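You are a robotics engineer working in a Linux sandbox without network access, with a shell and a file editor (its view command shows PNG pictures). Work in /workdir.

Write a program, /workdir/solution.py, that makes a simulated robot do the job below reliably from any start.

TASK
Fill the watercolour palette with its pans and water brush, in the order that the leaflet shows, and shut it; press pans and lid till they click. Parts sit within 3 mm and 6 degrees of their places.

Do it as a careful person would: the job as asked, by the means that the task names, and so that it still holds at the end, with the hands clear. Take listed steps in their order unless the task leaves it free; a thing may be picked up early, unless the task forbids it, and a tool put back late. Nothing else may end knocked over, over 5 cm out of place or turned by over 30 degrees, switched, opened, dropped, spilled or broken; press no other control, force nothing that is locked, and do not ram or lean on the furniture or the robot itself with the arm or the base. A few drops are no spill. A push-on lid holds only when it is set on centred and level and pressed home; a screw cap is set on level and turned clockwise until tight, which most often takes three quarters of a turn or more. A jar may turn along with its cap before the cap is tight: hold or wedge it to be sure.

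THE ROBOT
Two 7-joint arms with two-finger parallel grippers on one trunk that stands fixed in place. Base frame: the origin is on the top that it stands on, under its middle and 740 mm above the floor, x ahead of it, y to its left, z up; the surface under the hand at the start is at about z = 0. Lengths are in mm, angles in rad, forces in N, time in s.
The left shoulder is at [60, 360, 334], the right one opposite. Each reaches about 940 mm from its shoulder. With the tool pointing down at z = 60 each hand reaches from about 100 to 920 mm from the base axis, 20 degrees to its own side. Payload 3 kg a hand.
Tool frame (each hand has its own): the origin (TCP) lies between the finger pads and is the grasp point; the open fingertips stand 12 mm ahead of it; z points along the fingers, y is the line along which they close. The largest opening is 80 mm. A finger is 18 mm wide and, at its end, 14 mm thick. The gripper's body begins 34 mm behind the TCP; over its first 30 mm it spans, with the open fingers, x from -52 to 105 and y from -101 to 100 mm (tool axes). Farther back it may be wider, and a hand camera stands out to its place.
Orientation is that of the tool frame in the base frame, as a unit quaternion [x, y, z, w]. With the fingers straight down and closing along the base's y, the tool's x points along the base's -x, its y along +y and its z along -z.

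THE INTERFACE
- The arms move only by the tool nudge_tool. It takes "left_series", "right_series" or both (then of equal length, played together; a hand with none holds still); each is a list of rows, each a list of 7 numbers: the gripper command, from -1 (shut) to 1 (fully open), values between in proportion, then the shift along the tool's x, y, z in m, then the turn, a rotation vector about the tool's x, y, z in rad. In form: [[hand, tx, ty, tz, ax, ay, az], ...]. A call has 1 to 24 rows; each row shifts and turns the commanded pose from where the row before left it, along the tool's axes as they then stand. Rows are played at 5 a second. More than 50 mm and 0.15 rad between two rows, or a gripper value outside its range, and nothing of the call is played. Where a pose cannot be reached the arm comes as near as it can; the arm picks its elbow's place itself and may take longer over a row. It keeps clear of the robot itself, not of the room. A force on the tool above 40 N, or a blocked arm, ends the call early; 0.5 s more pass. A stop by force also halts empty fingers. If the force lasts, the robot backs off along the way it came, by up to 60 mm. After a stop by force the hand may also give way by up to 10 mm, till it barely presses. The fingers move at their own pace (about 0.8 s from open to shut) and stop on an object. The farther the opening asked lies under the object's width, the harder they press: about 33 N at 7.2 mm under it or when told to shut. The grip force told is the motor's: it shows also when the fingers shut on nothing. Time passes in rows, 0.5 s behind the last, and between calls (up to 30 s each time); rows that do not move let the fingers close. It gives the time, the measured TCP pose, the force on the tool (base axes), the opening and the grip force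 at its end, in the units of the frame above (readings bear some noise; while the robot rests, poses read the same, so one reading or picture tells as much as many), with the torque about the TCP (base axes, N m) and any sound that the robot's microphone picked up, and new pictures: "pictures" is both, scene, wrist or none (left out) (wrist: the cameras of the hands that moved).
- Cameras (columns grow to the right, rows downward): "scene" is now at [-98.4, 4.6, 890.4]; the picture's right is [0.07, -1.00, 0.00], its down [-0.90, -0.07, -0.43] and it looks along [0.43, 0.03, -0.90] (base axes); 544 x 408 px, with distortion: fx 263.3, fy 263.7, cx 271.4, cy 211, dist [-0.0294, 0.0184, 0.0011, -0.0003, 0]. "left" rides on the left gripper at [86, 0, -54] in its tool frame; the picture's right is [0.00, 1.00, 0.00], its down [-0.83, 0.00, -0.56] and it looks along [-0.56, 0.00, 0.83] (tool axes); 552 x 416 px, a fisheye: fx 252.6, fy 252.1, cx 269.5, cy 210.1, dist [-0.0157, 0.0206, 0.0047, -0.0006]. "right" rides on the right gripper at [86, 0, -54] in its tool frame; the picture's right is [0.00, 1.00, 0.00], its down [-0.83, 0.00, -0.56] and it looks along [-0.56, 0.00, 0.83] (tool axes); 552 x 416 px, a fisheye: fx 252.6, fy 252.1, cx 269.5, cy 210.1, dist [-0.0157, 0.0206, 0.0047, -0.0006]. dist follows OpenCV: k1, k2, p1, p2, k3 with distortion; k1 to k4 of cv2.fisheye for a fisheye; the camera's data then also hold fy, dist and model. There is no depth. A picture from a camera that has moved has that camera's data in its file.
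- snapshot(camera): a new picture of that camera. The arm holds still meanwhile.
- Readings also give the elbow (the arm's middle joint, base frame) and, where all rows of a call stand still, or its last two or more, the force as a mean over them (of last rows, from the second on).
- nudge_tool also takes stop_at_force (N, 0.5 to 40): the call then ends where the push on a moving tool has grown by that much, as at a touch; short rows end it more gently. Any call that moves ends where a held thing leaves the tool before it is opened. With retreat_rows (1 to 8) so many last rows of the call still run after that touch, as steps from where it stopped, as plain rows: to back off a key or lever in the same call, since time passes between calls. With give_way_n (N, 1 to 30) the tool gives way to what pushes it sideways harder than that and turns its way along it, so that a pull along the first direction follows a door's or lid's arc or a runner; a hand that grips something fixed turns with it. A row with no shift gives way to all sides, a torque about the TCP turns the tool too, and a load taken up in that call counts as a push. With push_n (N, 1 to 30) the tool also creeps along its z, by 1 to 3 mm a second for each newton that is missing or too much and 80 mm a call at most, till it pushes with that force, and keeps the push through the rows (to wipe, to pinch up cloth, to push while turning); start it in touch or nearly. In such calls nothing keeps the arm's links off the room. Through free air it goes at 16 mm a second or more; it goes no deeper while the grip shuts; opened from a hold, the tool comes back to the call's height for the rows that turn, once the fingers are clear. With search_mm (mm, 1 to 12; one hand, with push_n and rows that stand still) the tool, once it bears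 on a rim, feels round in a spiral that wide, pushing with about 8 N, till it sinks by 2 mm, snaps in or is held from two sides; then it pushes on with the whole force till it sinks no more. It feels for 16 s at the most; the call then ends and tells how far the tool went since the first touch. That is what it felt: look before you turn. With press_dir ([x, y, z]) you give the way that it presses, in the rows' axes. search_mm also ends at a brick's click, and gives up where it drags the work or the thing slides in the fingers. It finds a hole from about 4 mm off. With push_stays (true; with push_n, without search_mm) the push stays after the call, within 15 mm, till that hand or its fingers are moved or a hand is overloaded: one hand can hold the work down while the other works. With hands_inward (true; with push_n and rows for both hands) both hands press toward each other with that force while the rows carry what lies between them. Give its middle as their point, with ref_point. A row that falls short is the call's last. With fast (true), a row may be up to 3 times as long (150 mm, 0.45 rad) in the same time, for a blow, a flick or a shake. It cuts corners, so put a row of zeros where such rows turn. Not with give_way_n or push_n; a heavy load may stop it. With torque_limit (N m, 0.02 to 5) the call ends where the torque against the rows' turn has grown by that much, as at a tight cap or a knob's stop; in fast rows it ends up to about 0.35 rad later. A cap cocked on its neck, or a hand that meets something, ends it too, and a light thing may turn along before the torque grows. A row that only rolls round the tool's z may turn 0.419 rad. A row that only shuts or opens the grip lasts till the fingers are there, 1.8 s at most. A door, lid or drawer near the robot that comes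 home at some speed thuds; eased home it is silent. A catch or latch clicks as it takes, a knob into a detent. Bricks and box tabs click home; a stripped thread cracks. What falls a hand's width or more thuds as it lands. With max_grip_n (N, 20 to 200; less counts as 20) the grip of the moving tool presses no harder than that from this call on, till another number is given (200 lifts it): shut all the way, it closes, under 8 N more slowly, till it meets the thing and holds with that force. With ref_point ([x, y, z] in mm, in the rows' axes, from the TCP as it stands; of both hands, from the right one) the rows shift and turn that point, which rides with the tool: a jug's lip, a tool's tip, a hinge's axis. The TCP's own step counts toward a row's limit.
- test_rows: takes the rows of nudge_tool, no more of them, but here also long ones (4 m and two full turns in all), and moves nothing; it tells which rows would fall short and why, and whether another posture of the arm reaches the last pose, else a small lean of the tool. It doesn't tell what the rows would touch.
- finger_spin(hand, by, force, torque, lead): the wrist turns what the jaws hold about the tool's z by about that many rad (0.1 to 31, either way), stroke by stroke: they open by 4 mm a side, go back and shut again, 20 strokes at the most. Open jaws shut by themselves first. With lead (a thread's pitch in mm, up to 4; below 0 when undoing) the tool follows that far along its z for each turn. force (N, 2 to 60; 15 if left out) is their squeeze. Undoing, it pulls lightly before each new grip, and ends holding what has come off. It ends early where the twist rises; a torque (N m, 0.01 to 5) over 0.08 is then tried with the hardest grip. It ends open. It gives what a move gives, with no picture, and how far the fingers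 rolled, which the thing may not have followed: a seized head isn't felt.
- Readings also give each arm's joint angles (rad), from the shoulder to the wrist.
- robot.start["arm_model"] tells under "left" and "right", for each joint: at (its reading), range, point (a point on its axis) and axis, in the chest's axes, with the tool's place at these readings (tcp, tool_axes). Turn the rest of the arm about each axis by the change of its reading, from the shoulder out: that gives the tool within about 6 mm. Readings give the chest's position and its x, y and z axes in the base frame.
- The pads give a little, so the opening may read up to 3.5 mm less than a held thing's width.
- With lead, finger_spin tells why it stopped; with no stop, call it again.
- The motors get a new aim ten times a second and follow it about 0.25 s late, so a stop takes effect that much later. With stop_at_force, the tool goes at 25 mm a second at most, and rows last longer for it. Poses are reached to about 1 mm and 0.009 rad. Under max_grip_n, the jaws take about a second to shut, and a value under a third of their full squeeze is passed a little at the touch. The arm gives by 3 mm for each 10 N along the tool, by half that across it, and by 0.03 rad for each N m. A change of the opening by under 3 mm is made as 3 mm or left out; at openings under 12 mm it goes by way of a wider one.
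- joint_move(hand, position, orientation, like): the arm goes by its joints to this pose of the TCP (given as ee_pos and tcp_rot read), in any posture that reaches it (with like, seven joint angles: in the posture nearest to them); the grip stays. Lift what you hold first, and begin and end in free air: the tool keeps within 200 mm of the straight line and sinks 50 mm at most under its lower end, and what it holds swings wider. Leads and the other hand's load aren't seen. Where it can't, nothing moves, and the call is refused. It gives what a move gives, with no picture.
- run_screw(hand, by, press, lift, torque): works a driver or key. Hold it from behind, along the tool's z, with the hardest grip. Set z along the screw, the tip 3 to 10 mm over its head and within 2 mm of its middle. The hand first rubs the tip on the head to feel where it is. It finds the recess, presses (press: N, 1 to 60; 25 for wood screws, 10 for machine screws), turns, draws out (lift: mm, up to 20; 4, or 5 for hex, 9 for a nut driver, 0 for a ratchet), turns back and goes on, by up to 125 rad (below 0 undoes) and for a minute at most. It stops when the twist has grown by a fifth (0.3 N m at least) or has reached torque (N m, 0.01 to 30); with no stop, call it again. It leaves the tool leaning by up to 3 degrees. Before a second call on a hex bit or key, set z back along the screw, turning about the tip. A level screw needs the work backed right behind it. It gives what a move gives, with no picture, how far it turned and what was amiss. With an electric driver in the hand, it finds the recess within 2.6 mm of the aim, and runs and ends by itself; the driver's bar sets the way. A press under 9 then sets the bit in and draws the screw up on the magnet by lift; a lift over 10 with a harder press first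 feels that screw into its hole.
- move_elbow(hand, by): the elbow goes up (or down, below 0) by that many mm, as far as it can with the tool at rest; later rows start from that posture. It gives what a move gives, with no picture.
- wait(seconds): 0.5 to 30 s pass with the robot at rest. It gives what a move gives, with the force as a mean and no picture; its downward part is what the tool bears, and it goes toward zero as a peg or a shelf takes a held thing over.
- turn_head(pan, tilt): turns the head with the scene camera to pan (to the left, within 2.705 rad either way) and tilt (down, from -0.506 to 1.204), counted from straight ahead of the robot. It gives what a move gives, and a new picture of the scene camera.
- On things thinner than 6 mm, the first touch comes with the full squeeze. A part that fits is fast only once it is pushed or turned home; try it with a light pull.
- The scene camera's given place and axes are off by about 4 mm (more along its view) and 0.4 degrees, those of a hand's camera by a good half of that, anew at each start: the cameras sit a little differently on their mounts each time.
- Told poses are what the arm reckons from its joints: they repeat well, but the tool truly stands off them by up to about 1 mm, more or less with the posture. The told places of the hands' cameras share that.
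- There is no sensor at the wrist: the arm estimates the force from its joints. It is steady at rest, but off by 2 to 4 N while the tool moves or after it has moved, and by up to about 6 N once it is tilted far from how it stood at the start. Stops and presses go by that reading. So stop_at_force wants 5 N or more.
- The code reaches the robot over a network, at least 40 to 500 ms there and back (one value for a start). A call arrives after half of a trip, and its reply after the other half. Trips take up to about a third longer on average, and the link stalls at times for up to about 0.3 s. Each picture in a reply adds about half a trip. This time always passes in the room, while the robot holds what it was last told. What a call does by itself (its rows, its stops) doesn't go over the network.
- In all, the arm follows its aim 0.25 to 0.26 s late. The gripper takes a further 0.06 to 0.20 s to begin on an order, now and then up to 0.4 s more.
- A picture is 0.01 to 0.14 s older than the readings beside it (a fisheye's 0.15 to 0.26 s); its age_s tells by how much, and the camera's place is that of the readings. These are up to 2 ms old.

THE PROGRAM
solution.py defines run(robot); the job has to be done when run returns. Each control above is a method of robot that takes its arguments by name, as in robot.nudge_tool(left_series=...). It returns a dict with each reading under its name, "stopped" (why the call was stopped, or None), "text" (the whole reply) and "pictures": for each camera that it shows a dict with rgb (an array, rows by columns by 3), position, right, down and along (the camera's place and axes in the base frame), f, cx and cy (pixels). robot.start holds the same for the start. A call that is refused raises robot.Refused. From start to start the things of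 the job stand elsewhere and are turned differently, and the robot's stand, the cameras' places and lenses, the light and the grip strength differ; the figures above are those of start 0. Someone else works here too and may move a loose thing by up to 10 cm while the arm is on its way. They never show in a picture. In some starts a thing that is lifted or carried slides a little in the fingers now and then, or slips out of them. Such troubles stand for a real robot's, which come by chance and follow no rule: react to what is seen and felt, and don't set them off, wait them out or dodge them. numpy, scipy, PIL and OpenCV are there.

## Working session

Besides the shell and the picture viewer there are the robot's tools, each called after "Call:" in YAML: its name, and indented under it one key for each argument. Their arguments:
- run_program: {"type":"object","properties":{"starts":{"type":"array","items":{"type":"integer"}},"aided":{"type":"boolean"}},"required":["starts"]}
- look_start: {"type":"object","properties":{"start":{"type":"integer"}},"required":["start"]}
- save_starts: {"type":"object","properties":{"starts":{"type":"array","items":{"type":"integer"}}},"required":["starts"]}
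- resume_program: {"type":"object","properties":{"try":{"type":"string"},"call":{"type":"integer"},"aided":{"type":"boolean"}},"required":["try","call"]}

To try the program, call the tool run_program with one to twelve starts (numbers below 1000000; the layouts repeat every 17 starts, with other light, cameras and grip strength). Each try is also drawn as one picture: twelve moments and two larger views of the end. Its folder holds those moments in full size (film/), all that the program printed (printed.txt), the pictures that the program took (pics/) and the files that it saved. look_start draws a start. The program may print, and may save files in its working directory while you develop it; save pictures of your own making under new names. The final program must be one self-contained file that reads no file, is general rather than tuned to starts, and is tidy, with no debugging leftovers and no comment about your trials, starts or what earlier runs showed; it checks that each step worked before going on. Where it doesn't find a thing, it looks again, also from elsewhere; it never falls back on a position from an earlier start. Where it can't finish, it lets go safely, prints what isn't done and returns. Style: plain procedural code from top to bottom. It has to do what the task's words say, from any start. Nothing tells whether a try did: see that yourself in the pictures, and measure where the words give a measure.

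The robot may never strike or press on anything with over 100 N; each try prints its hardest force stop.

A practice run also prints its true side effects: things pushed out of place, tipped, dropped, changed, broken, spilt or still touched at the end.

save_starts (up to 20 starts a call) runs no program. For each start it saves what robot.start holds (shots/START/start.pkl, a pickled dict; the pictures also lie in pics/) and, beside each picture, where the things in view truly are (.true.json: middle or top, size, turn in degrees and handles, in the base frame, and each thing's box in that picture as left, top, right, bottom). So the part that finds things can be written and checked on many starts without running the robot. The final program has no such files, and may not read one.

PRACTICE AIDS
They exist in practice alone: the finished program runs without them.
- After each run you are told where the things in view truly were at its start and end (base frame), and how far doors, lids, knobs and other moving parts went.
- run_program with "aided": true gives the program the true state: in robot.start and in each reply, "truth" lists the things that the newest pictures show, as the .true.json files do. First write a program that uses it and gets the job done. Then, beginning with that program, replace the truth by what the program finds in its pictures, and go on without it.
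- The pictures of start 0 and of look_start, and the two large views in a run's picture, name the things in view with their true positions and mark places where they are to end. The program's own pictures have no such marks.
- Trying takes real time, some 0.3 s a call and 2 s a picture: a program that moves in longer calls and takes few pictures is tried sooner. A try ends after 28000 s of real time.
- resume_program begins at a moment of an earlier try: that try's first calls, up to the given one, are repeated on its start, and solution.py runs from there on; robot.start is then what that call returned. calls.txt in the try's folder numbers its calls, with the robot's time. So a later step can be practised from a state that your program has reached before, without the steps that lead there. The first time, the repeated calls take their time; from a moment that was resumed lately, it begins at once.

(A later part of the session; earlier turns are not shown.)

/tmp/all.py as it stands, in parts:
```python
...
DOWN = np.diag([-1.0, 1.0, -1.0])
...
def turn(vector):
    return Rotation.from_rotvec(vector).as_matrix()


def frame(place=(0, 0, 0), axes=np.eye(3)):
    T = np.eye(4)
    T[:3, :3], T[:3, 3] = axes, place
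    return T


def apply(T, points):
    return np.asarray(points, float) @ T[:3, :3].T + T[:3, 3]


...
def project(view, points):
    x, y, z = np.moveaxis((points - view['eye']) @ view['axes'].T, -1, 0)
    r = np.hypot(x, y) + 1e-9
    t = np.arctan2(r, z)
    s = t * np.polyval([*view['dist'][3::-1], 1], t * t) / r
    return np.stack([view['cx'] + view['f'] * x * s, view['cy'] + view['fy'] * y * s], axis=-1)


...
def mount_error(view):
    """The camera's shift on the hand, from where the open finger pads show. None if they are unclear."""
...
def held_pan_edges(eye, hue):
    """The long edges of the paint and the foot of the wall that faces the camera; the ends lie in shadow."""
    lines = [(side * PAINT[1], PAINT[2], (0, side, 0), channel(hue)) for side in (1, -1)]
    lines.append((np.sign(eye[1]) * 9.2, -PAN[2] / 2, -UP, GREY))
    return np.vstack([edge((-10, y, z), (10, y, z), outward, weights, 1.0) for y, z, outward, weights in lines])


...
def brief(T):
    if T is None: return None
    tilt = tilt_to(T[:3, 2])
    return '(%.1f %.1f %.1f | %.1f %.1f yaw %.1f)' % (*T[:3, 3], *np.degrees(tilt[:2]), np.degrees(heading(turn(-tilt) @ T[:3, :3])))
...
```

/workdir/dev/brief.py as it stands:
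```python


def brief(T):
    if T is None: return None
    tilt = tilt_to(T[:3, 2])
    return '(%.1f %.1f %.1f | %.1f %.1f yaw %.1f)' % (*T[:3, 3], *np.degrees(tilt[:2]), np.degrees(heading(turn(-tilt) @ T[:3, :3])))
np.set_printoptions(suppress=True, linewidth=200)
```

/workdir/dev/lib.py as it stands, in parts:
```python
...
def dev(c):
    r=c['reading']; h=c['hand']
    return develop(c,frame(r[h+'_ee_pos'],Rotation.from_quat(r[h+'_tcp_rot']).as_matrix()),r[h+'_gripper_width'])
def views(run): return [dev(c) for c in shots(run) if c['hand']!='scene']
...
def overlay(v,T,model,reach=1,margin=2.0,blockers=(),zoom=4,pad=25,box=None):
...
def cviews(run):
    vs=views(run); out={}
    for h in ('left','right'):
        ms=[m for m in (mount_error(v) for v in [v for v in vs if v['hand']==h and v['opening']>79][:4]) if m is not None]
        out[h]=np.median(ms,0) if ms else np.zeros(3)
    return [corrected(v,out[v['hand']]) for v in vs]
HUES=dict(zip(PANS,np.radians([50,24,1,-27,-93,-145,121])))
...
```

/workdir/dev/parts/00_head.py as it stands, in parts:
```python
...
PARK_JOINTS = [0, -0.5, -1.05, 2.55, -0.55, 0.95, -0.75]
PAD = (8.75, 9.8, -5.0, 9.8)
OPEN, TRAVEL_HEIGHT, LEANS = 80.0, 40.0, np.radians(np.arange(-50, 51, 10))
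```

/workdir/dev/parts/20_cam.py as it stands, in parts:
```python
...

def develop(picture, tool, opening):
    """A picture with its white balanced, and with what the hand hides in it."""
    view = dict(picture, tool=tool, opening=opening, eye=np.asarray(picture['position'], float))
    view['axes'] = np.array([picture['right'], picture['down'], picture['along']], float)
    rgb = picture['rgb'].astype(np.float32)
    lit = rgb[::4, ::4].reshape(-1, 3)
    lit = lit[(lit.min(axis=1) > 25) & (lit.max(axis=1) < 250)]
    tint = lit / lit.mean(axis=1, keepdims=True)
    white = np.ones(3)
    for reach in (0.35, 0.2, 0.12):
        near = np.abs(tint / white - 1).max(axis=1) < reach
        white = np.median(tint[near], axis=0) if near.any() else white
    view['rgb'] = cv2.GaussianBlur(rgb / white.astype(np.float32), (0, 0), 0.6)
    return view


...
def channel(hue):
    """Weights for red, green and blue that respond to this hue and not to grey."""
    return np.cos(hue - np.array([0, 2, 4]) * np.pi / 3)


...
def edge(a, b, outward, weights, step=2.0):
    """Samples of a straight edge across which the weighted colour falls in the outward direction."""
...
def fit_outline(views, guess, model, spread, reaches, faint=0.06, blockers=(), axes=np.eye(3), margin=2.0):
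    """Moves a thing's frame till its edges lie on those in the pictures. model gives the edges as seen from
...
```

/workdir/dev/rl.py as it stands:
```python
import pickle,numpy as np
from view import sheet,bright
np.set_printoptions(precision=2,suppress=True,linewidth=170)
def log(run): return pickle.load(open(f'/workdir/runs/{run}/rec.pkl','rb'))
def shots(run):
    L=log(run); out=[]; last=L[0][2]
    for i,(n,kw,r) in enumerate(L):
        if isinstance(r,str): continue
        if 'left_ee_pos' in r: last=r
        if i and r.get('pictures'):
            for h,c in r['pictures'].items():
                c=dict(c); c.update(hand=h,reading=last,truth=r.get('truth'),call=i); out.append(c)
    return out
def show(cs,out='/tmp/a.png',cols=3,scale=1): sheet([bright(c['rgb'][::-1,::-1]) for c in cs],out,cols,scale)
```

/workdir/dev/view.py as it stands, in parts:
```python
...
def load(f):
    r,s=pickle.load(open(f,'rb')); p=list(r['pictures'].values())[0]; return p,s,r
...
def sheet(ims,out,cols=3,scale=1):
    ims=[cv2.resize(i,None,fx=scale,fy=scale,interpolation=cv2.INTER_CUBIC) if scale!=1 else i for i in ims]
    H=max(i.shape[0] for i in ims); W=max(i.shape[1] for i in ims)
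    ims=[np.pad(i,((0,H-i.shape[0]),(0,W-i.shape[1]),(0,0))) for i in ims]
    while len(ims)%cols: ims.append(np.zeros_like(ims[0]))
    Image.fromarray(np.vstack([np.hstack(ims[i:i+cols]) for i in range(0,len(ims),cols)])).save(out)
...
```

```bash
cd /workdir/dev; cat > t7.py <<'E'
from lib import *
vs=cviews('011_start0')
for i,v in enumerate(vs):
    if 28<v['opening']<31:
        ps=[t for t in v['truth'] if 'pan' in t['name'] and np.linalg.norm(np.array(t['centre'])-v['tool'][:3,3])<25]
        for t in ps:
            print(i,v['call'],t['name'],apply(np.linalg.inv(v['tool']),t['centre']).round(1),v['tool'][2,3],{k:t[k] for k in t if k not in('name','centre','box')})
E
python t7.py
```

```text
19 60 watercolour pan [-1.3  0.2 11.8] 57.8 {'size': [19.0, 30.0, 12.0], 'yaw': 156.0, 'tilt': 0, 'foot_top_z': [40.0, 52.0]}
20 63 watercolour pan [-1.2 -0.5 10.8] 56.8 {'size': [19.0, 30.0, 12.0], 'yaw': -90.0, 'tilt': 0, 'foot_top_z': [40.0, 52.0]}
21 65 watercolour pan [-1.1  0.4 10.8] 39.8 {'size': [19.0, 30.0, 12.0], 'yaw': -89.0, 'tilt': 2, 'foot_top_z': [22.0, 35.0]}
22 70 watercolour pan [-1.7  0.3 10.9] 32.9 {'size': [19.0, 30.0, 12.0], 'yaw': -90.0, 'tilt': 1, 'foot_top_z': [16.0, 28.0]}
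29 106 watercolour pan [-0.2  0.2 10.9] 56.9 {'size': [19.0, 30.0, 12.0], 'yaw': 91.0, 'tilt': 0, 'foot_top_z': [40.0, 52.0]}
30 109 watercolour pan [-0.2 -0.  10.6] 56.6 {'size': [19.0, 30.0, 12.0], 'yaw': 90.0, 'tilt': 0, 'foot_top_z': [40.0, 52.0]}
31 111 watercolour pan [-0.7  0.5 10.2] 38.2 {'size': [19.0, 30.0, 12.0], 'yaw': 91.0, 'tilt': 2, 'foot_top_z': [21.0, 34.0]}
35 133 watercolour pan [-1.2  0.8 10.1] 56.1 {'size': [19.0, 30.0, 12.0], 'yaw': -158.0, 'tilt': 0, 'foot_top_z': [40.0, 52.0]}
36 136 watercolour pan [-1.1  0.  10.8] 56.8 {'size': [19.0, 30.0, 12.0], 'yaw': -90.0, 'tilt': 0, 'foot_top_z': [40.0, 53.0]}
42 161 watercolour pan [-0.2 -0.1 10. ] 56.0 {'size': [19.0, 30.0, 12.0], 'yaw': -89.0, 'tilt': 0, 'foot_top_z': [39.0, 52.0]}
43 165 watercolour pan [-0.4  0.  10.5] 55.5 {'size': [19.0, 30.0, 12.0], 'yaw': 91.0, 'tilt': 2, 'foot_top_z': [39.0, 52.0]}
44 167 watercolour pan [-0.9 -0.3 10.4] 38.4 {'size': [19.0, 30.0, 12.0], 'yaw': 90.0, 'tilt': 3, 'foot_top_z': [22.0, 35.0]}
48 190 watercolour pan [-0.   0.1 10. ] 55.0 {'size': [19.0, 30.0, 12.0], 'yaw': -135.0, 'tilt': 0, 'foot_top_z': [39.0, 51.0]}
49 193 watercolour pan [-0.5 -0.3 11.1] 56.1 {'size': [19.0, 30.0, 12.0], 'yaw': -90.0, 'tilt': 1, 'foot_top_z': [39.0, 52.0]}
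50 195 watercolour pan [-0.1 -0.2 10.6] 38.6 {'size': [19.0, 30.0, 12.0], 'yaw': -90.0, 'tilt': 5, 'foot_top_z': [21.0, 35.0]}
54 217 watercolour pan [-0.4 -0.4 10.9] 55.9 {'size': [19.0, 30.0, 12.0], 'yaw': -106.0, 'tilt': 1, 'foot_top_z': [39.0, 51.0]}
55 220 watercolour pan [-0.1  0.2 10.9] 55.9 {'size': [19.0, 30.0, 12.0], 'yaw': -90.0, 'tilt': 1, 'foot_top_z': [39.0, 51.0]}
56 222 watercolour pan [-0.8 -0.1 10.7] 39.7 {'size': [19.0, 30.0, 12.0], 'yaw': -90.0, 'tilt': 2, 'foot_top_z': [22.0, 35.0]}
67 265 watercolour pan [-0.9 -0.   9.6] 55.6 {'size': [19.0, 30.0, 12.0], 'yaw': -90.0, 'tilt': 0, 'foot_top_z': [40.0, 52.0]}
68 268 watercolour pan [-0.9 -0.5  9.7] 55.7 {'size': [19.0, 30.0, 12.0], 'yaw': -90.0, 'tilt': 0, 'foot_top_z': [40.0, 52.0]}
69 270 watercolour pan [-0.8  0.2 10.4] 38.4 {'size': [19.0, 30.0, 12.0], 'yaw': -90.0, 'tilt': 1, 'foot_top_z': [22.0, 34.0]}
```

```bash
cd /workdir/dev; cat > t7.py <<'E'
from lib import *
vs=cviews('011_start0')
ims=[]
for i,n in ((19,1),(21,1),(29,2),(31,2),(35,3),(36,3),(49,4),(56,5)):
    v=vs[i]; 
    T=v['tool']@frame((-0.5,0,10.7),DOWN@turn([0,0,-np.pi/2]))
    ims.append(overlay(v,T,lambda eye: held_pan_edges(eye,HUES[f'pan {n}']),reach=2,margin=0.0,zoom=4,box=(420,330)))
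sheet(ims,'/tmp/a.png',4)
E
python t7.py
```

```text
(no output)
```

View /tmp/a.png

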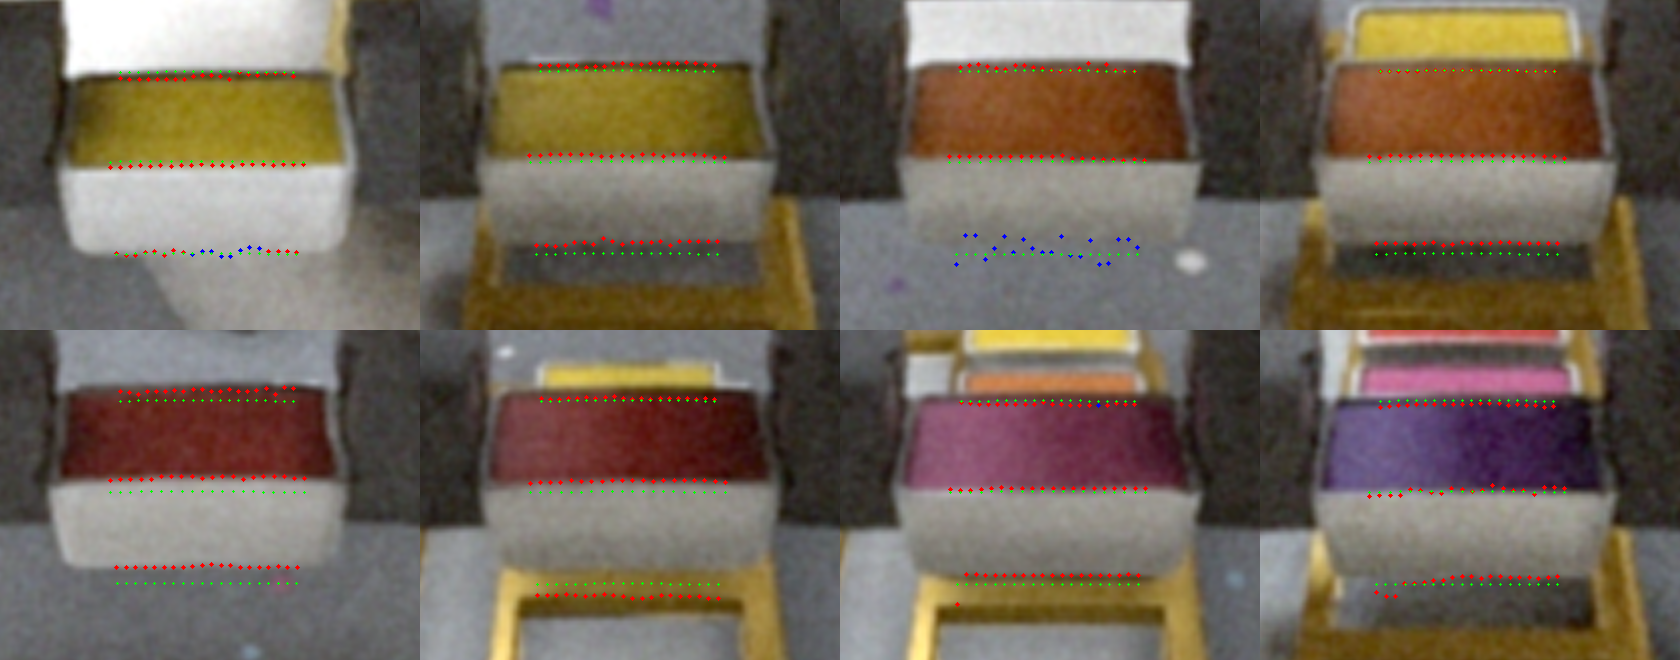

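```bash
cd /workdir/dev; cat > t7.py <<'E'
from lib import *
vs=views('011_start0')
for i in (0,1,2,19,20,21,22,29,30,31,35,36,48,49,50,54,55,56):
    v=vs[i]; B=np.linalg.inv(v['tool'])
    print(i,apply(B,v['eye']).round(2),np.round(v['axes'][2]@v['tool'][:3,:3],4),np.round(v['axes'][0]@v['tool'][:3,:3],4),project(v,v['tool'][:3,3][None]).round(1),v.get('age_s'))
print({k:v[k] for k in v if k not in('rgb','reading','truth')})
E
python t7.py
```

```text
0 [ 86.    0.1 -53.8] [-0.56 -0.    0.83] [0. 1. 0.] [[269.3 314.5]] 0.175
1 [ 86.07  -0.1  -53.47] [-0.56 -0.    0.83] [0. 1. 0.] [[269.8 315.2]] 0.198
2 [ 85.92   0.71 -53.86] [-0.56 -0.    0.83] [-0.  1.  0.] [[268.3 314. ]] 0.168
19 [ 86.31   0.34 -53.56] [-0.56 -0.    0.83] [0. 1. 0.] [[268.6 315.6]] 0.183
20 [ 85.5    0.55 -54.  ] [-0.56 -0.    0.83] [-0.  1.  0.] [[268.4 313.3]] 0.171
21 [ 85.34   0.49 -53.99] [-0.56 -0.    0.83] [-0.  1.  0.] [[268.3 313.2]] 0.187
22 [ 85.09   0.36 -53.93] [-0.56 -0.    0.83] [-0.  1. -0.] [[268.6 312.8]] 0.201
29 [ 85.46   0.21 -53.66] [-0.56 -0.    0.83] [-0.  1.  0.] [[269.1 313.8]] 0.182
30 [ 85.4    0.49 -53.68] [-0.56  0.    0.83] [ 0.  1. -0.] [[267.9 314. ]] 0.193
31 [ 85.37   0.44 -53.83] [-0.56  0.    0.83] [0. 1. 0.] [[268.  313.5]] 0.186
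35 [ 85.41   1.15 -54.57] [-0.56  0.    0.83] [ 0.  1. -0.] [[266.2 312.1]] 0.182
36 [ 85.15   0.2  -54.04] [-0.56 -0.    0.83] [-0.  1.  0.] [[269.2 313. ]] 0.179
48 [ 85.81   0.61 -54.18] [-0.56 -0.    0.83] [-0.  1. -0.] [[268.  313.7]] 0.169
49 [ 85.33   0.53 -53.78] [-0.56 -0.    0.83] [0. 1. 0.] [[268.3 313.2]] 0.176
50 [ 85.28   0.55 -53.97] [-0.56  0.    0.83] [ 0.  1. -0.] [[267.8 313.1]] 0.183
54 [ 85.02   0.67 -53.57] [-0.56 -0.    0.83] [-0.  1.  0.] [[267.9 313.6]] 0.188
55 [ 85.17   0.51 -53.92] [-0.56 -0.    0.83] [0. 1. 0.] [[268.1 313.2]] 0.182
56 [ 85.18   0.61 -53.72] [-0.56  0.    0.83] [ 0.  1. -0.] [[267.6 313.6]] 0.179
{'position': array([267.3,  26.7,  91.6]), 'right': array([-1.  , -0.01, -0.01]), 'down': array([-0.01,  0.81,  0.58]), 'along': array([ 0.  ,  0.58, -0.81]), 'f': 252.6, 'cx': 269.5, 'cy': 210.1, 'fy': 252.1, 'dist': array([-0.02,  0.02,  0.  , -0.  ]), 'model': 'fisheye', 'age_s': 0.179, 'hand': 'right', 'call': 222, 'tool': array([[  0.01,  -1.  ,   0.01, 267.8 ],
       [ -1.  ,  -0.01,   0.02, 113.  ],
       [ -0.02,  -0.01,  -1.  ,  39.7 ],
       [  0.  ,   0.  ,   0.  ,   1.  ]]), 'opening': 29.1, 'eye': array([267.3,  26.7,  91.6]), 'axes': array([[-1.  , -0.01, -0.01],
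       [-0.01,  0.81,  0.58],
       [ 0.  ,  0.58, -0.81]])}
```

```bash
cd /workdir/dev; cat > t7.py <<'E'
from lib import *
np.set_printoptions(precision=4)
for run in ('011_start0','009_start2'):
  vs=views(run); L=log(run)
  print(L[vs[3]['call']][2].keys(), L[vs[3]['call']][2]['text'][:600])
  for i,v in enumerate(vs[:40]):
    R0=np.array([[0,1,0],[-0.829,0,-0.559],[-0.559,0,0.829]])
    R=v['axes'].T@R0
    print(i,v['tool'][:3,3],(v['eye']-apply(v['tool'],[86,0,-54])).round(2),Rotation.from_matrix(R@v['tool'][:3,:3].T).as_rotvec().round(4))
E
python t7.py
```

```text
dict_keys(['stopped', 'text', 'taken', 'truth', 'pictures']) taken
0 [350.2  23.8 250. ] [ 0.   0.1 -0.2] [-0.0006 -0.0037 -0.    ]
1 [350.5  23.7 250.2] [-0.11 -0.06 -0.53] [-0.0027 -0.0029  0.0006]
2 [350.3  24.1 250. ] [-0.2   0.68 -0.13] [ 0.0001 -0.005  -0.0017]
3 [350.2  24.5 250.5] [ 0.04  0.39 -0.16] [ 0.0001 -0.0021  0.0022]
4 [299.6   0.3 220.1] [-0.21  0.15 -0.37] [ 0.0002 -0.0042 -0.0001]
5 [299.4 170.  219.8] [-0.11  0.04 -0.37] [ 0.0015 -0.0048 -0.0006]
6 [299.2 339.8 219.6] [ 0.09  0.04 -0.47] [ 0.0013 -0.0049 -0.0007]
7 [329.4 249.3 190.2] [-0.46  0.65  0.04] [-0.002  -0.003   0.0001]
8 [329.6  85.  190.4] [-0.26  0.45  0.14] [-0.0014 -0.0029  0.0013]
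9 [330.2 -60.4 190.3] [-0.46  0.49 -0.07] [-0.0022 -0.0021 -0.0008]
10 [329.2 169.8 189.7] [-0.01  0.33  0.04] [ 0.0002 -0.004   0.0005]
11 [330.1  20.1 190.5] [-0.41  0.6  -0.17] [-0.0019 -0.0044 -0.0006]
12 [328.8 329.6 189.4] [0.49 0.03 0.04] [ 0.0005 -0.0042  0.0004]
13 [ 330.1 -129.9  189.9] [-0.51  0.5   0.03] [-0.0022 -0.0044 -0.0003]
14 [368.7 249.2 189.7] [-0.11  0.13  0.14] [ 0.0007 -0.004  -0.0002]
15 [369.5  84.6 189.9] [-0.41  0.2  -0.27] [-0.0025 -0.0046 -0.0003]
16 [369.5 -60.1 190.5] [-0.61  0.01 -0.37] [-0.0009 -0.0041  0.0002]
17 [232.8 -89.   88.1] [-0.31  0.29 -0.2 ] [-0.0025 -0.0043  0.0005]
18 [233.7 -87.   47.8] [ 0.03  0.13 -0.25] [-0.0015 -0.005   0.0008]
19 [233.7 -87.7  57.8] [-0.14  0.44 -0.44] [-0.0022 -0.002   0.0009]
20 [265.5 212.8  56.8] [-0.55  0.5   0.  ] [ 0.0039 -0.0007 -0.0011]
21 [267.3 212.2  39.8] [-0.49  0.66 -0.03] [ 0.0035 -0.     -0.    ]
22 [268.3 211.5  32.9] [-0.36  0.91 -0.09] [ 0.0042  0.0002 -0.0005]
23 [267.4 212.2  67.3] [-0.03  1.01 -0.09] [0.0045 0.0005 0.0001]
24 [236.  307.9  85.6] [-0.95  0.13 -0.17] [-0.0001  0.0027 -0.0008]
25 [231.7 309.   46.1] [-0.37 -0.16 -0.15] [-0.001   0.0048 -0.0009]
26 [262.3 298.9  68.2] [-0.36  0.38 -0.17] [-0.0013  0.0042 -0.0004]
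27 [262.2 298.9  88.6] [-0.3   0.38 -0.4 ] [ 0.0032 -0.0005  0.0022]
28 [262.6 297.5  47.6] [-0.51  0.85 -0.08] [ 0.0018  0.0004 -0.0022]
29 [262.2 298.8  56.9] [-0.22  0.54 -0.34] [ 0.0048 -0.0004 -0.0004]
30 [268.  187.7  56.6] [-0.5   0.6  -0.31] [0.0033 0.0006 0.0011]
31 [268.4 187.7  38.2] [-0.45  0.61 -0.19] [ 0.0038 -0.0006  0.0021]
32 [267.8 188.3  67.4] [-0.22  1.04 -0.23] [0.003  0.0004 0.0005]
33 [241.9 -35.2  88. ] [-0.05  0.56 -0.2 ] [ 0.0006 -0.0042  0.0016]
34 [242.9 -33.   48.4] [ 0.05  0.16 -0.47] [ 0.0017 -0.0047 -0.0007]
35 [243.2 -34.2  56.1] [0.12 1.28 0.57] [ 0.0024 -0.0028  0.0008]
36 [268.  160.9  56.8] [-0.2   0.85  0.04] [ 0.0031 -0.0006 -0.0004]
37 [262.4 293.5  68.6] [-0.58  1.43  0.41] [ 0.0021 -0.0016 -0.0002]
38 [260.7 298.2  88.3] [-0.41  0.51  0.  ] [ 0.0034  0.0008 -0.0008]
39 [261.7 300.   48.4] [-0.73  0.35 -0.46] [ 0.0017  0.0004 -0.0001]
dict_keys(['stopped', 'text', 'taken', 'truth', 'pictures']) taken
0 [299.4  -0.8 220.3] [0.41 0.71 0.07] [-0.0013 -0.0049  0.0002]
1 [299.8 170.1 219.2] [-0.21  0.58 -0.17] [ 0.0016 -0.0074  0.0011]
2 [299.1 340.1 220.3] [ 0.29 -0.02 -0.67] [ 0.0012 -0.0064  0.0004]
3 [421.4  11.8 170.3] [0.04 0.79 0.03] [-0.0016 -0.0044 -0.0003]
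4 [422.6 131.6 170. ] [0.14 0.49 0.23] [-0.0014 -0.0045  0.0001]
5 [149.6 169.3 130.9] [ 0.43  0.95 -0.42] [ 0.0013 -0.0032 -0.0002]
6 [330.3  89.1 130.4] [0.1  1.05 0.06] [ 0.0011 -0.0026 -0.0011]
7 [267.7 189.2 100.8] [-0.06  1.39 -0.29] [ 0.0028 -0.0028  0.0008]
8 [268.2 248.6  70.5] [-0.36  0.89 -0.09] [ 0.0067 -0.0029  0.0016]
9 [268.2 189.   38.7] [-0.03  1.15 -0.76] [ 0.0012 -0.001  -0.0002]
10 [358.6 169.6  99.4] [0.97 0.7  0.5 ] [ 0.0022 -0.0008 -0.0006]
11 [359.3 169.7  60.3] [ 0.17  1.   -0.1 ] [ 0.0022 -0.0007 -0.0006]
12 [409.8 129.4 100. ] [ 0.    1.05 -0.06] [ 0.0011 -0.0026 -0.0021]
13 [363.2 -20.5 100.1] [ 0.19  0.72 -0.48] [-0.0019 -0.0062 -0.0018]
14 [363.4 -20.1  49.9] [ 0.4   0.41 -0.21] [-0.002  -0.0047 -0.0015]
15 [374.9  68.4  99.8] [-0.47  0.72 -0.35] [ 0.0033 -0.0048 -0.0022]
16 [374.3  68.5  50.4] [-0.2   0.83  0.06] [ 0.0023 -0.0019 -0.001 ]
17 [205.  -17.1 100.1] [0.6  1.28 0.33] [ 0.0008 -0.0013  0.0003]
18 [205.9 -16.2  50.3] [-0.05  0.62 -0.19] [ 0.003  -0.004   0.0005]
19 [398.7 321.8  99.7] [ 0.59  0.24 -0.44] [-0.002  -0.0064 -0.001 ]
20 [399.5 321.5  50.1] [ 0.71  0.32 -0.4 ] [-0.0028 -0.0055 -0.0007]
21 [243.7  46.3 100. ] [ 0.37  0.89 -0.57] [-0.0017  0.003   0.0005]
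22 [244.1  46.7  50.3] [-0.53  0.65 -0.19] [0.001  0.0008 0.0004]
```

```bash
cd /workdir/dev; cat > t7.py <<'E'
from lib import *
np.set_printoptions(precision=4)
L=log('011_start0')
R0=np.array([[0,1,0],[-0.829,0,-0.559],[-0.559,0,0.829]])
for i in list(range(50,78))+list(range(125,137)):
    n,kw,r=L[i]
    if n=='snapshot':
        p=r['pictures']['right']; A=np.array([p['right'],p['down'],p['along']]); R=A.T@R0
        print(i,'   cam->tcp',(p['position']-R@[86,0,-54]).round(1),Rotation.from_matrix(R).as_quat().round(4))
    elif n=='nudge_tool':
        rows=np.array(kw['right_series']); print(i,len(rows),(rows[:,1:4].sum(0)*1000).round(1),r['t'],r['right_ee_pos'],r['right_tcp_rot'])
print(L[53][2]['text'])
E
python t7.py
```

```text
53 7 [144.5 -51.7  75.6] 73.3 [232.8, -89.0, 88.1] [0.202, 0.979, 0.001, -0.001]
54    cam->tcp [232.7 -88.8  88.3] [0.2018 0.9794 0.0002 0.0014]
55 1 [-0.1  2.2 40.1] 74.5 [233.7, -87.0, 47.8] [0.214, 0.977, -0.004, 0.0]
56    cam->tcp [234.  -86.9  48. ] [ 0.2136  0.9769 -0.0042  0.0026]
57 1 [-0.2  0.  24.7] 76.5 [234.1, -87.1, 23.4] [0.209, 0.978, 0.001, -0.001]
58 1 [ 0. -0. -0.] 77.5 [234.0, -87.3, 23.4] [0.209, 0.978, 0.001, -0.001]
59 2 [  0.    0.2 -34.1] 78.6 [233.7, -87.7, 57.8] [0.209, 0.978, 0.003, 0.001]
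60    cam->tcp [233.7 -87.3  57.6] [0.2086 0.978  0.0021 0.0022]
62 19 [-148.3  206.4    1.4] 83.6 [265.5, 212.8, 56.8] [0.707, -0.707, -0.001, 0.001]
63    cam->tcp [265.1 213.5  57.1] [-0.7067  0.7075  0.0021  0.0006]
64 1 [ 0.8 -2.4 17.2] 85.4 [267.3, 212.2, 39.8] [0.709, -0.705, 0.013, 0.008]
65    cam->tcp [266.8 213.   40.1] [ 0.709  -0.705   0.0118  0.0068]
66 1 [ 0.  -0.6  3.2] 86.6 [267.7, 212.0, 37.0] [0.709, -0.705, 0.007, 0.008]
67 1 [-0.1 -0.3 -0.1] 87.6 [268.9, 212.2, 36.9] [0.709, -0.705, 0.011, 0.009]
68 1 [0.1 0.9 1.5] 88.5 [266.9, 212.5, 35.3] [0.709, -0.705, 0.011, 0.009]
69 1 [ 0.3 -1.   5. ] 89.4 [268.3, 211.5, 32.9] [-0.706, 0.708, -0.007, -0.007]
70    cam->tcp [268.  212.6  33.2] [-0.7059  0.7082 -0.0054 -0.0056]
71 1 [ 0.2 -0.  -8.3] 90.6 [268.3, 211.5, 37.7] [-0.706, 0.708, -0.008, -0.005]
72 1 [-1.2  0.4  1.3] 91.5 [268.0, 212.5, 37.6] [0.709, -0.705, 0.007, 0.006]
73 1 [-0.2  0.1  2.9] 92.4 [268.3, 213.1, 34.6] [0.709, -0.705, 0.004, 0.003]
74 1 [0.4 0.4 5. ] 93.3 [267.7, 213.6, 30.6] [0.708, -0.706, 0.006, 0.004]
75 1 [-0.   0.   2.5] 94.2 [267.9, 213.6, 30.5] [0.709, -0.705, 0.007, 0.004]
76 1 [-0.   0.   2.5] 95.0 [268.0, 213.9, 29.4] [0.709, -0.705, 0.006, 0.004]
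77 1 [ 0.1 -0.  -4.9] 95.9 [268.0, 213.9, 29.4] [0.709, -0.705, 0.006, 0.004]
126 13 [192.2 -87.5 -25.9] 144.8 [241.9, -35.2, 88.0] [-0.184, 0.983, 0.002, 0.002]
127    cam->tcp [242.  -34.5  88.2] [-0.1848  0.9828  0.0019  0.0041]
128 1 [-1.9  1.2 40. ] 145.9 [242.9, -33.0, 48.4] [-0.194, 0.981, -0.002, -0.003]
129    cam->tcp [243.2 -32.8  48.4] [-0.1937  0.9811 -0.0016 -0.0005]
130 1 [-0.4 -0.4 25.3] 147.9 [243.9, -33.6, 22.9] [-0.189, 0.982, 0.001, 0.001]
131 1 [ 0. -0.  0.] 149.2 [243.8, -33.7, 22.8] [-0.189, 0.982, 0.001, 0.001]
132 2 [ -0.   -0.  -34.1] 150.3 [243.2, -34.2, 56.1] [-0.188, 0.982, 0.0, 0.001]
133    cam->tcp [243.4 -32.7  57. ] [-0.1884  0.9821  0.0009  0.0026]
135 12 [-159.2   93.1    0.2] 153.9 [268.0, 160.9, 56.8] [0.707, -0.707, -0.001, -0.001]
136    cam->tcp [267.9 161.9  57.1] [-0.707   0.7073  0.0019  0.0023]
t: 73.3
left_ee_pos: [249.8, 720.0, 279.9]
left_tcp_rot: [0.002, 1.0, 0.002, 0.002]
left_force: [-1.4, 0.8, -1.6]
left_torque: [-0.13, -0.21, -0.07]
left_gripper_width: 80.1
left_grasp_force: 0.0
left_joint angles: [-0.138, -0.59, -0.918, 2.571, -0.543, 1.021, -0.668]
left_elbow: [-82.1, 406.0, 625.0]
right_ee_pos: [232.8, -89.0, 88.1]
right_tcp_rot: [0.202, 0.979, 0.001, -0.001]
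right_force: [-0.6, 0.0, 2.2]
right_torque: [0.22, -0.17, 0.08]
right_gripper_width: 39.0
right_grasp_force: 0.1
right_joint angles: [0.995, -0.035, 0.009, 2.964, 0.009, 0.213, 1.403]
right_elbow: [98.0, -300.0, 653.2]
right joints allow a turn about the tool's z of: [0.698, -5.061]
chest position: [-0.0, 0.0, 334.0]
chest axes: [[1.0, 0.0, 0.0], [0.0, 1.0, 0.0], [0.0, 0.0, 1.0]]
head pan, tilt: [0.075, 1.127]
```

```bash
cd /workdir/dev; ls ../shots; cat > t7.py <<'E'
from lib import *
import glob
np.set_printoptions(precision=4)
for f in sorted(glob.glob('../shots/*/start.pkl'))[:17]:
    s=pickle.load(open(f,'rb'))
    for h in ('right','left'):
        p=s['pictures'][h]; T=frame(s[h+'_ee_pos'],Rotation.from_quat(s[h+'_tcp_rot']).as_matrix())
        print(f[9:12],h,apply(np.linalg.inv(T),p['position']).round(2),p['along']@T[:3,:3],p['right']@T[:3,:3],end=' | ')
    print()
E
python t7.py
```

```text
0
1
10
11
12
13
14
15
16
2
3
4
5
6
7
8
9
0/s right [ 86.2   0.3 -54.1] [-0.5622 -0.0004  0.8269] [0.0001 1.     0.0006] | 0/s left [ 86.3   0.1 -54.7] [-0.5629 -0.0002  0.8266] [0.0006 1.     0.0007] | 
1/s right [ 86.2    0.17 -53.6 ] [-0.5625 -0.0021  0.8268] [-0.003   1.      0.0005] | 1/s left [ 86.4  -0.5 -54.6] [-0.5623 -0.0017  0.827 ] [-0.0013  1.      0.0011] | 
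10/ right [ 85.2    0.41 -53.4 ] [-0.561  -0.0015  0.8279] [-0.0003  1.      0.0016] | 10/ left [ 85.6    0.87 -54.9 ] [-0.5611 -0.0012  0.8278] [-0.0011  1.      0.0007] | 
11/ right [ 85.4  -0.2 -53.3] [-0.5619  0.0001  0.8271] [0.0001 1.     0.    ] | 11/ left [ 84.3  -0.2 -54.8] [-0.5618 -0.0001  0.8273] [0.0003 1.     0.0004] | 
12/ right [ 86.1  -0.3 -53.7] [-0.5635  0.      0.8261] [0.0009 1.     0.0006] | 12/ left [ 86.1  -0.2 -54.8] [-0.5629 -0.0003  0.8266] [0.0008 1.     0.0009] | 
13/ right [ 86.7    0.27 -53.6 ] [-0.5616 -0.0013  0.8274] [-0.0011  1.      0.0008] | 13/ left [ 86.8   -0.46 -54.5 ] [-0.5617 -0.0006  0.8273] [-0.0013  1.     -0.0001] | 
14/ right [ 86.3   0.1 -53.9] [-0.5617 -0.0012  0.8274] [-0.0002  1.      0.0012] | 14/ left [ 86.3   -0.34 -54.5 ] [-0.5618 -0.0009  0.8272] [-0.0011  1.      0.0004] | 
15/ right [ 84.9  -0.1 -53.8] [-0.5616 -0.001   0.8274] [-0.0016  1.      0.0001] | 15/ left [ 85.1    0.97 -54.7 ] [-0.5615 -0.002   0.8274] [-0.0031  1.      0.0004] | 
16/ right [ 86.1  -0.5 -53.8] [-0.5624 -0.001   0.8269] [-0.0004  1.      0.0009] | 16/ left [ 86.    -0.93 -54.8 ] [-0.5632 -0.0005  0.8264] [-0.0002  1.      0.0005] | 
2/s right [ 85.6   0.4 -53.8] [-0.5639 -0.0013  0.8258] [0.0006 1.     0.0019] | 2/s left [ 85.8   0.7 -54.6] [-0.5639 -0.0013  0.8258] [0.0004 1.     0.0018] | 
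3/s right [ 86.    0.8 -53.7] [-0.5627  0.0008  0.8267] [ 0.     1.    -0.001] | 3/s left [ 86.5   0.3 -54.6] [-0.5623  0.001   0.827 ] [ 0.001   1.     -0.0005] | 
4/s right [ 86.3   -0.13 -53.3 ] [-0.5623 -0.0007  0.8269] [-0.001   1.      0.0002] | 4/s left [ 86.   -0.8 -54.9] [-0.5628  0.0002  0.8266] [-0.001   1.     -0.0009] | 
5/s right [ 85.4    0.77 -53.7 ] [-0.5606 -0.      0.8281] [-0.0001  1.     -0.0001] | 5/s left [ 85.89   0.77 -54.67] [-0.5606 -0.0003  0.8281] [-0.0001  1.      0.0003] | 
6/s right [ 85.5   0.7 -53.8] [-0.5621 -0.0008  0.8271] [-0.0004  1.      0.0008] | 6/s left [ 86.2   0.6 -54.8] [-0.5622 -0.0003  0.827 ] [-0.0003  1.      0.0001] | 
7/s right [ 86.4   -0.13 -53.6 ] [-0.5625 -0.      0.8268] [-0.0008  1.     -0.0005] | 7/s left [ 86.4  -0.6 -54.5] [-0.5625  0.0008  0.8269] [ 0.0005  1.     -0.0006] | 
8/s right [ 85.1   0.6 -53.9] [-0.5624 -0.0005  0.8268] [-0.0005  1.      0.0002] | 8/s left [ 85.5   1.  -54.6] [-0.5627  0.      0.8267] [-0.0001  1.      0.    ] | 
9/s right [ 86.1   0.3 -54. ] [-0.563   0.      0.8264] [-0.0003  1.     -0.0002] | 9/s left [ 86.41   0.1  -54.83] [-0.5633 -0.0007  0.8264] [0.0001 1.     0.0009] | 
```

```bash
cd /workdir/dev; python - <<'E'
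import re
def sub(f,a,b,n=1):
    s=open(f).read(); assert a in s,(f,a); open(f,'w').write(s.replace(a,b) if n==0 else s.replace(a,b,n))
sub('parts/00_head.py',"PAD = (8.75, 9.8, -5.0, 9.8)\n","PAD = (8.75, 9.8, -5.0, 9.8)\nCAMERA_PLACE, CAMERA_AXES = (86.0, 0.0, -54.0), np.array([[0, 1, 0], [-0.8269, 0, -0.5623], [-0.5623, 0, 0.8269]])\n")
sub('parts/20_cam.py','''def develop(picture, tool, opening):
    """A picture with its white balanced, and with what the hand hides in it."""
    view = dict(picture, tool=tool, opening=opening, eye=np.asarray(picture['position'], float))
    view['axes'] = np.array([picture['right'], picture['down'], picture['along']], float)
''','''def develop(picture, opening):
    """A picture with its white balanced, and with the frame and opening of the hand that took it."""
    view = dict(picture, opening=opening, eye=np.asarray(picture['position'], float))
    view['axes'] = np.array([picture['right'], picture['down'], picture['along']], float)
    axes = Rotation.from_matrix(view['axes'].T @ CAMERA_AXES).as_matrix()
    view['tool'] = frame(view['eye'] - axes @ CAMERA_PLACE, axes)
''')
sub('lib.py',"return develop(c,frame(r[h+'_ee_pos'],Rotation.from_quat(r[h+'_tcp_rot']).as_matrix()),r[h+'_gripper_width'])","return develop(c,r[h+'_gripper_width'])")
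E
cat > t7.py <<'E'
from lib import *
for run in ('011_start0','009_start2','009_start6','009_start13'):
    vs=views(run); print(run,[None if m is None else m.round(2).tolist() for m in (mount_error(v) for v in [v for v in vs if v['opening']>79][:7])])
vs=cviews('011_start0')
def model(eye,hue):
    s=np.sign(eye[1])
    return np.vstack([edge((-10, s*8.2, 6), (10, s*8.2, 6), (0,s,0), channel(hue), 1.0),edge((-10, -s*8.2, 5.7), (10, -s*8.2, 5.7), (0,-s,0), channel(hue), 1.0)])
for i,n in ((19,1),(20,1),(21,1),(22,1),(29,2),(30,2),(31,2),(35,3),(36,3),(42,3),(43,3),(44,3),(48,4),(49,4),(50,4),(54,5),(55,5),(56,5),(67,5),(68,5),(69,5)):
    v=vs[i]; 
    T=v['tool']@frame((0,0,11),DOWN@turn([0,0,-np.pi/2]))
    out=[]
    for pit in (0.001,0.15):
        F,share,hits=fit_outline([v],T,lambda e:model(e,HUES[f'pan {n}']),[0.05,4,0.1,pit,0.001,0.001],(3,2,1,1),0.05,axes=T[:3,:3],margin=0.0)
        out+=[brief(np.linalg.inv(T)@F),round(share,2)]
    print(i,n,*out)
E
python t7.py
```

```text
011_start0 [[0.38, -0.23, -2.98], [0.32, -0.25, -2.94], [0.32, -0.21, -3.0], [0.36, -0.19, -3.03], [0.38, -0.23, -2.99], [0.36, -0.25, -2.96], [0.35, -0.23, -3.01]]
009_start2 [[0.27, -0.26, -0.91], [0.31, -0.29, -0.9], [0.26, -0.26, -0.91], [0.27, -0.25, -0.92], [0.31, -0.27, -0.92], [0.06, -0.21, -1.03], [0.22, -0.25, -0.86]]
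009_start6 [[1.65, 0.77, -1.87], [1.68, 0.77, -1.87], [1.67, 0.76, -1.87], [1.66, 0.79, -1.89], [1.68, 0.78, -1.87], [1.51, 0.81, -1.95], [1.59, 0.78, -1.83]]
009_start13 [[1.11, 1.78, -2.92], [1.11, 1.75, -2.94], [1.1, 1.78, -2.93], [1.04, 1.82, -2.92], [1.06, 1.83, -2.92], [1.07, 1.85, -2.97], [1.1, 1.81, -2.87]]
19 1 (-0.0 0.5 -0.0 | -0.0 -0.0 yaw 0.0) 0.95 (0.0 0.4 0.0 | -0.2 -0.0 yaw 0.0) 0.95
20 1 (0.0 0.6 0.0 | 0.0 0.0 yaw -0.0) 0.98 (0.0 1.0 0.0 | 1.7 0.0 yaw -0.0) 1.0
21 1 (0.0 0.7 0.0 | 0.0 -0.0 yaw 0.0) 1.0 (0.0 1.0 0.0 | 1.7 -0.0 yaw 0.0) 1.0
22 1 (0.0 0.7 0.0 | 0.0 0.0 yaw -0.0) 1.0 (0.0 0.9 0.0 | 1.5 -0.0 yaw 0.0) 0.98
29 2 (0.0 0.6 0.0 | 0.0 0.0 yaw -0.0) 0.88 (0.0 0.8 0.0 | 0.9 0.0 yaw -0.0) 0.95
30 2 (0.0 0.7 0.0 | 0.0 0.0 yaw -0.0) 0.95 (0.0 1.1 0.0 | 1.9 0.0 yaw -0.0) 0.92
31 2 (-0.0 0.5 -0.0 | -0.0 0.0 yaw -0.0) 1.0 (0.0 0.2 0.0 | -1.3 -0.0 yaw 0.0) 1.0
35 3 (0.0 1.1 0.0 | 0.0 -0.0 yaw 0.0) 0.98 (0.0 1.1 0.0 | 0.0 -0.0 yaw 0.0) 0.98
36 3 (-0.0 0.7 -0.0 | -0.0 -0.0 yaw 0.0) 1.0 (0.0 0.4 0.0 | -2.1 -0.0 yaw 0.0) 1.0
42 3 (-0.0 1.0 -0.0 | -0.0 -0.0 yaw 0.0) 1.0 (0.0 0.9 0.0 | -0.3 -0.0 yaw 0.0) 1.0
43 3 (-0.0 0.8 -0.0 | -0.0 -0.0 yaw 0.0) 0.95 (0.0 0.7 0.0 | -0.8 -0.0 yaw 0.0) 0.95
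44 3 (-0.0 0.8 -0.0 | -0.0 -0.0 yaw 0.0) 1.0 (-0.0 0.7 0.0 | -1.0 -0.0 yaw 0.0) 1.0
48 4 (-0.0 0.0 -0.0 | -0.0 -0.0 yaw 0.0) 1.0 (-0.0 0.0 0.0 | -0.1 -0.0 yaw 0.0) 1.0
49 4 (-0.0 -0.2 -0.0 | -0.0 -0.0 yaw 0.0) 0.95 (0.0 4.1 0.0 | 14.7 -0.0 yaw 0.0) 0.98
50 4 (-0.0 -0.3 -0.0 | -0.0 0.0 yaw -0.0) 1.0 (-0.0 -0.5 -0.0 | -1.5 -0.0 yaw 0.0) 1.0
54 5 (-0.0 -0.4 -0.0 | -0.0 -0.0 yaw 0.0) 0.98 (-0.0 -0.4 -0.0 | -0.0 -0.0 yaw 0.0) 0.98
55 5 (-0.0 -0.2 -0.0 | -0.0 -0.0 yaw 0.0) 0.98 (0.0 -0.2 -0.0 | -0.5 -0.0 yaw 0.0) 0.98
56 5 (-0.0 -0.6 -0.0 | -0.0 -0.0 yaw 0.0) 0.9 (-0.0 -0.6 -0.0 | -1.3 -0.0 yaw 0.0) 0.88
67 5 (0.0 1.1 0.0 | 0.0 0.0 yaw -0.0) 0.98 (0.0 1.2 0.0 | 0.6 0.0 yaw -0.0) 0.92
68 5 (0.0 1.1 0.0 | 0.0 -0.0 yaw 0.0) 1.0 (0.0 1.1 0.0 | 0.2 -0.0 yaw 0.0) 1.0
69 5 (-0.0 1.1 -0.0 | -0.0 -0.0 yaw 0.0) 0.9 (0.0 1.1 0.0 | -1.3 0.0 yaw -0.0) 1.0
```

```bash
cd /workdir/dev; sed -n 150,175p ../runs/011_start0/printed.txt | cut -c1-170; cat > t7.py <<'E'
from lib import *
vs=cviews('011_start0')
idx=[i for i,v in enumerate(vs) if i>68 and v['tool'][2,3]<120][:14]
for i in idx:
    v=vs[i]; print(i,v['tool'][:3,3],[(t['centre'],t['size'],t.get('yaw'),t.get('tilt')) for t in v['truth'] if 'pan' in t['name'] and t['centre'][1]<20])
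show([vs[i] for i in idx[-6:]],cols=3)
E
python t7.py
```

```text
plan pan 5 R 4.42 [261.41 -44.53  25.99  -0.87  -0.03   1.61] 45 None
   refit pan 5 0.0 None
   palette (258.3 138.7 10.7 | -0.0 0.0 yaw 0.5)
   lid (359.0 139.5 15.1 | 0.0 -1.5 yaw 0.2)
   brush (435.3 140.7 23.8 | 0.5 -0.0 yaw 0.6)
   pan 5 (261.5 -44.6 15.4 | -89.9 -3.7 yaw -177.7)
   pan 6 (443.9 296.2 11.9 | 0.0 0.0 yaw 14.3)
   pan 7 (434.0 247.4 11.8 | -0.0 0.0 yaw 172.4)
plan pan 5 R 4.42 [261.48 -44.58  26.    -0.87  -0.04   1.61] 45 None
   refit pan 5 0.09 None
   palette (258.3 138.7 10.7 | -0.1 0.0 yaw 0.3)
   lid (358.5 139.6 14.9 | 0.0 -2.2 yaw 0.3)
   brush (435.1 140.7 23.7 | 0.7 0.0 yaw 1.0)
   pan 5 (261.0 -44.6 15.4 | -89.9 -3.3 yaw -177.9)
   pan 6 (442.6 295.7 11.9 | 0.0 0.0 yaw 14.1)
   pan 7 (433.6 247.3 11.8 | -0.0 0.0 yaw -6.4)
plan pan 5 R 4.42 [261.05 -44.6   25.99  -0.87  -0.03   1.61] 45 None
   refit pan 5 0.02 None
   palette None
   lid (358.1 139.5 15.5 | -0.0 -0.1 yaw -0.1)
   brush (434.1 140.6 24.0 | 0.5 -0.0 yaw 0.4)
   pan 5 (261.3 -44.4 15.3 | -90.0 -2.8 yaw -178.2)
   pan 6 (443.0 295.9 12.1 | 0.0 0.0 yaw 14.3)
   pan 7 (433.6 246.9 11.9 | -0.0 0.0 yaw -8.4)
lookout right [437.9 139.7 128.2   0.   -0.    3.1] 33.5 True
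   palette (260.4 139.7 10.0 | -0.0 0.1 yaw 0.3)
69 [268.84 113.57  38.21] []
70 [263.17 -22.66  68.62] [([263.0, -29.0, 12.0], [19.0, 30.0, 12.0], -90.0, 0)]
71 [281.45 -19.86  90.37] [([263.0, -29.0, 12.0], [19.0, 30.0, 12.0], -90.0, 0)]
72 [269.35 -27.75  52.81] [([263.0, -29.0, 12.0], [19.0, 30.0, 12.0], -90.0, 0)]
73 [263.58 -29.01  68.65] [([262.0, -44.0, 16.0], [19.0, 30.0, 12.0], -72.0, 90)]
77 [259.67   5.4   66.4 ] [([262.0, -44.0, 16.0], [19.0, 30.0, 12.0], -72.0, 90)]
81 [259.77   4.9   66.17] [([262.0, -44.0, 16.0], [19.0, 30.0, 12.0], -72.0, 90)]
85 [259.43   4.69  66.92] [([262.0, -44.0, 16.0], [19.0, 30.0, 12.0], -72.0, 90)]
90 [260.62   5.34  66.63] [([262.0, -44.0, 16.0], [19.0, 30.0, 12.0], -72.0, 90)]
96 [259.48   6.28  67.08] [([262.0, -44.0, 16.0], [19.0, 30.0, 12.0], -72.0, 90)]
100 [259.48   4.59  67.38] [([262.0, -44.0, 16.0], [19.0, 30.0, 12.0], -72.0, 90)]
104 [260.09   4.29  67.07] [([262.0, -44.0, 16.0], [19.0, 30.0, 12.0], -72.0, 90)]
108 [260.6    4.07  68.35] [([262.0, -44.0, 16.0], [19.0, 30.0, 12.0], -72.0, 90)]
```

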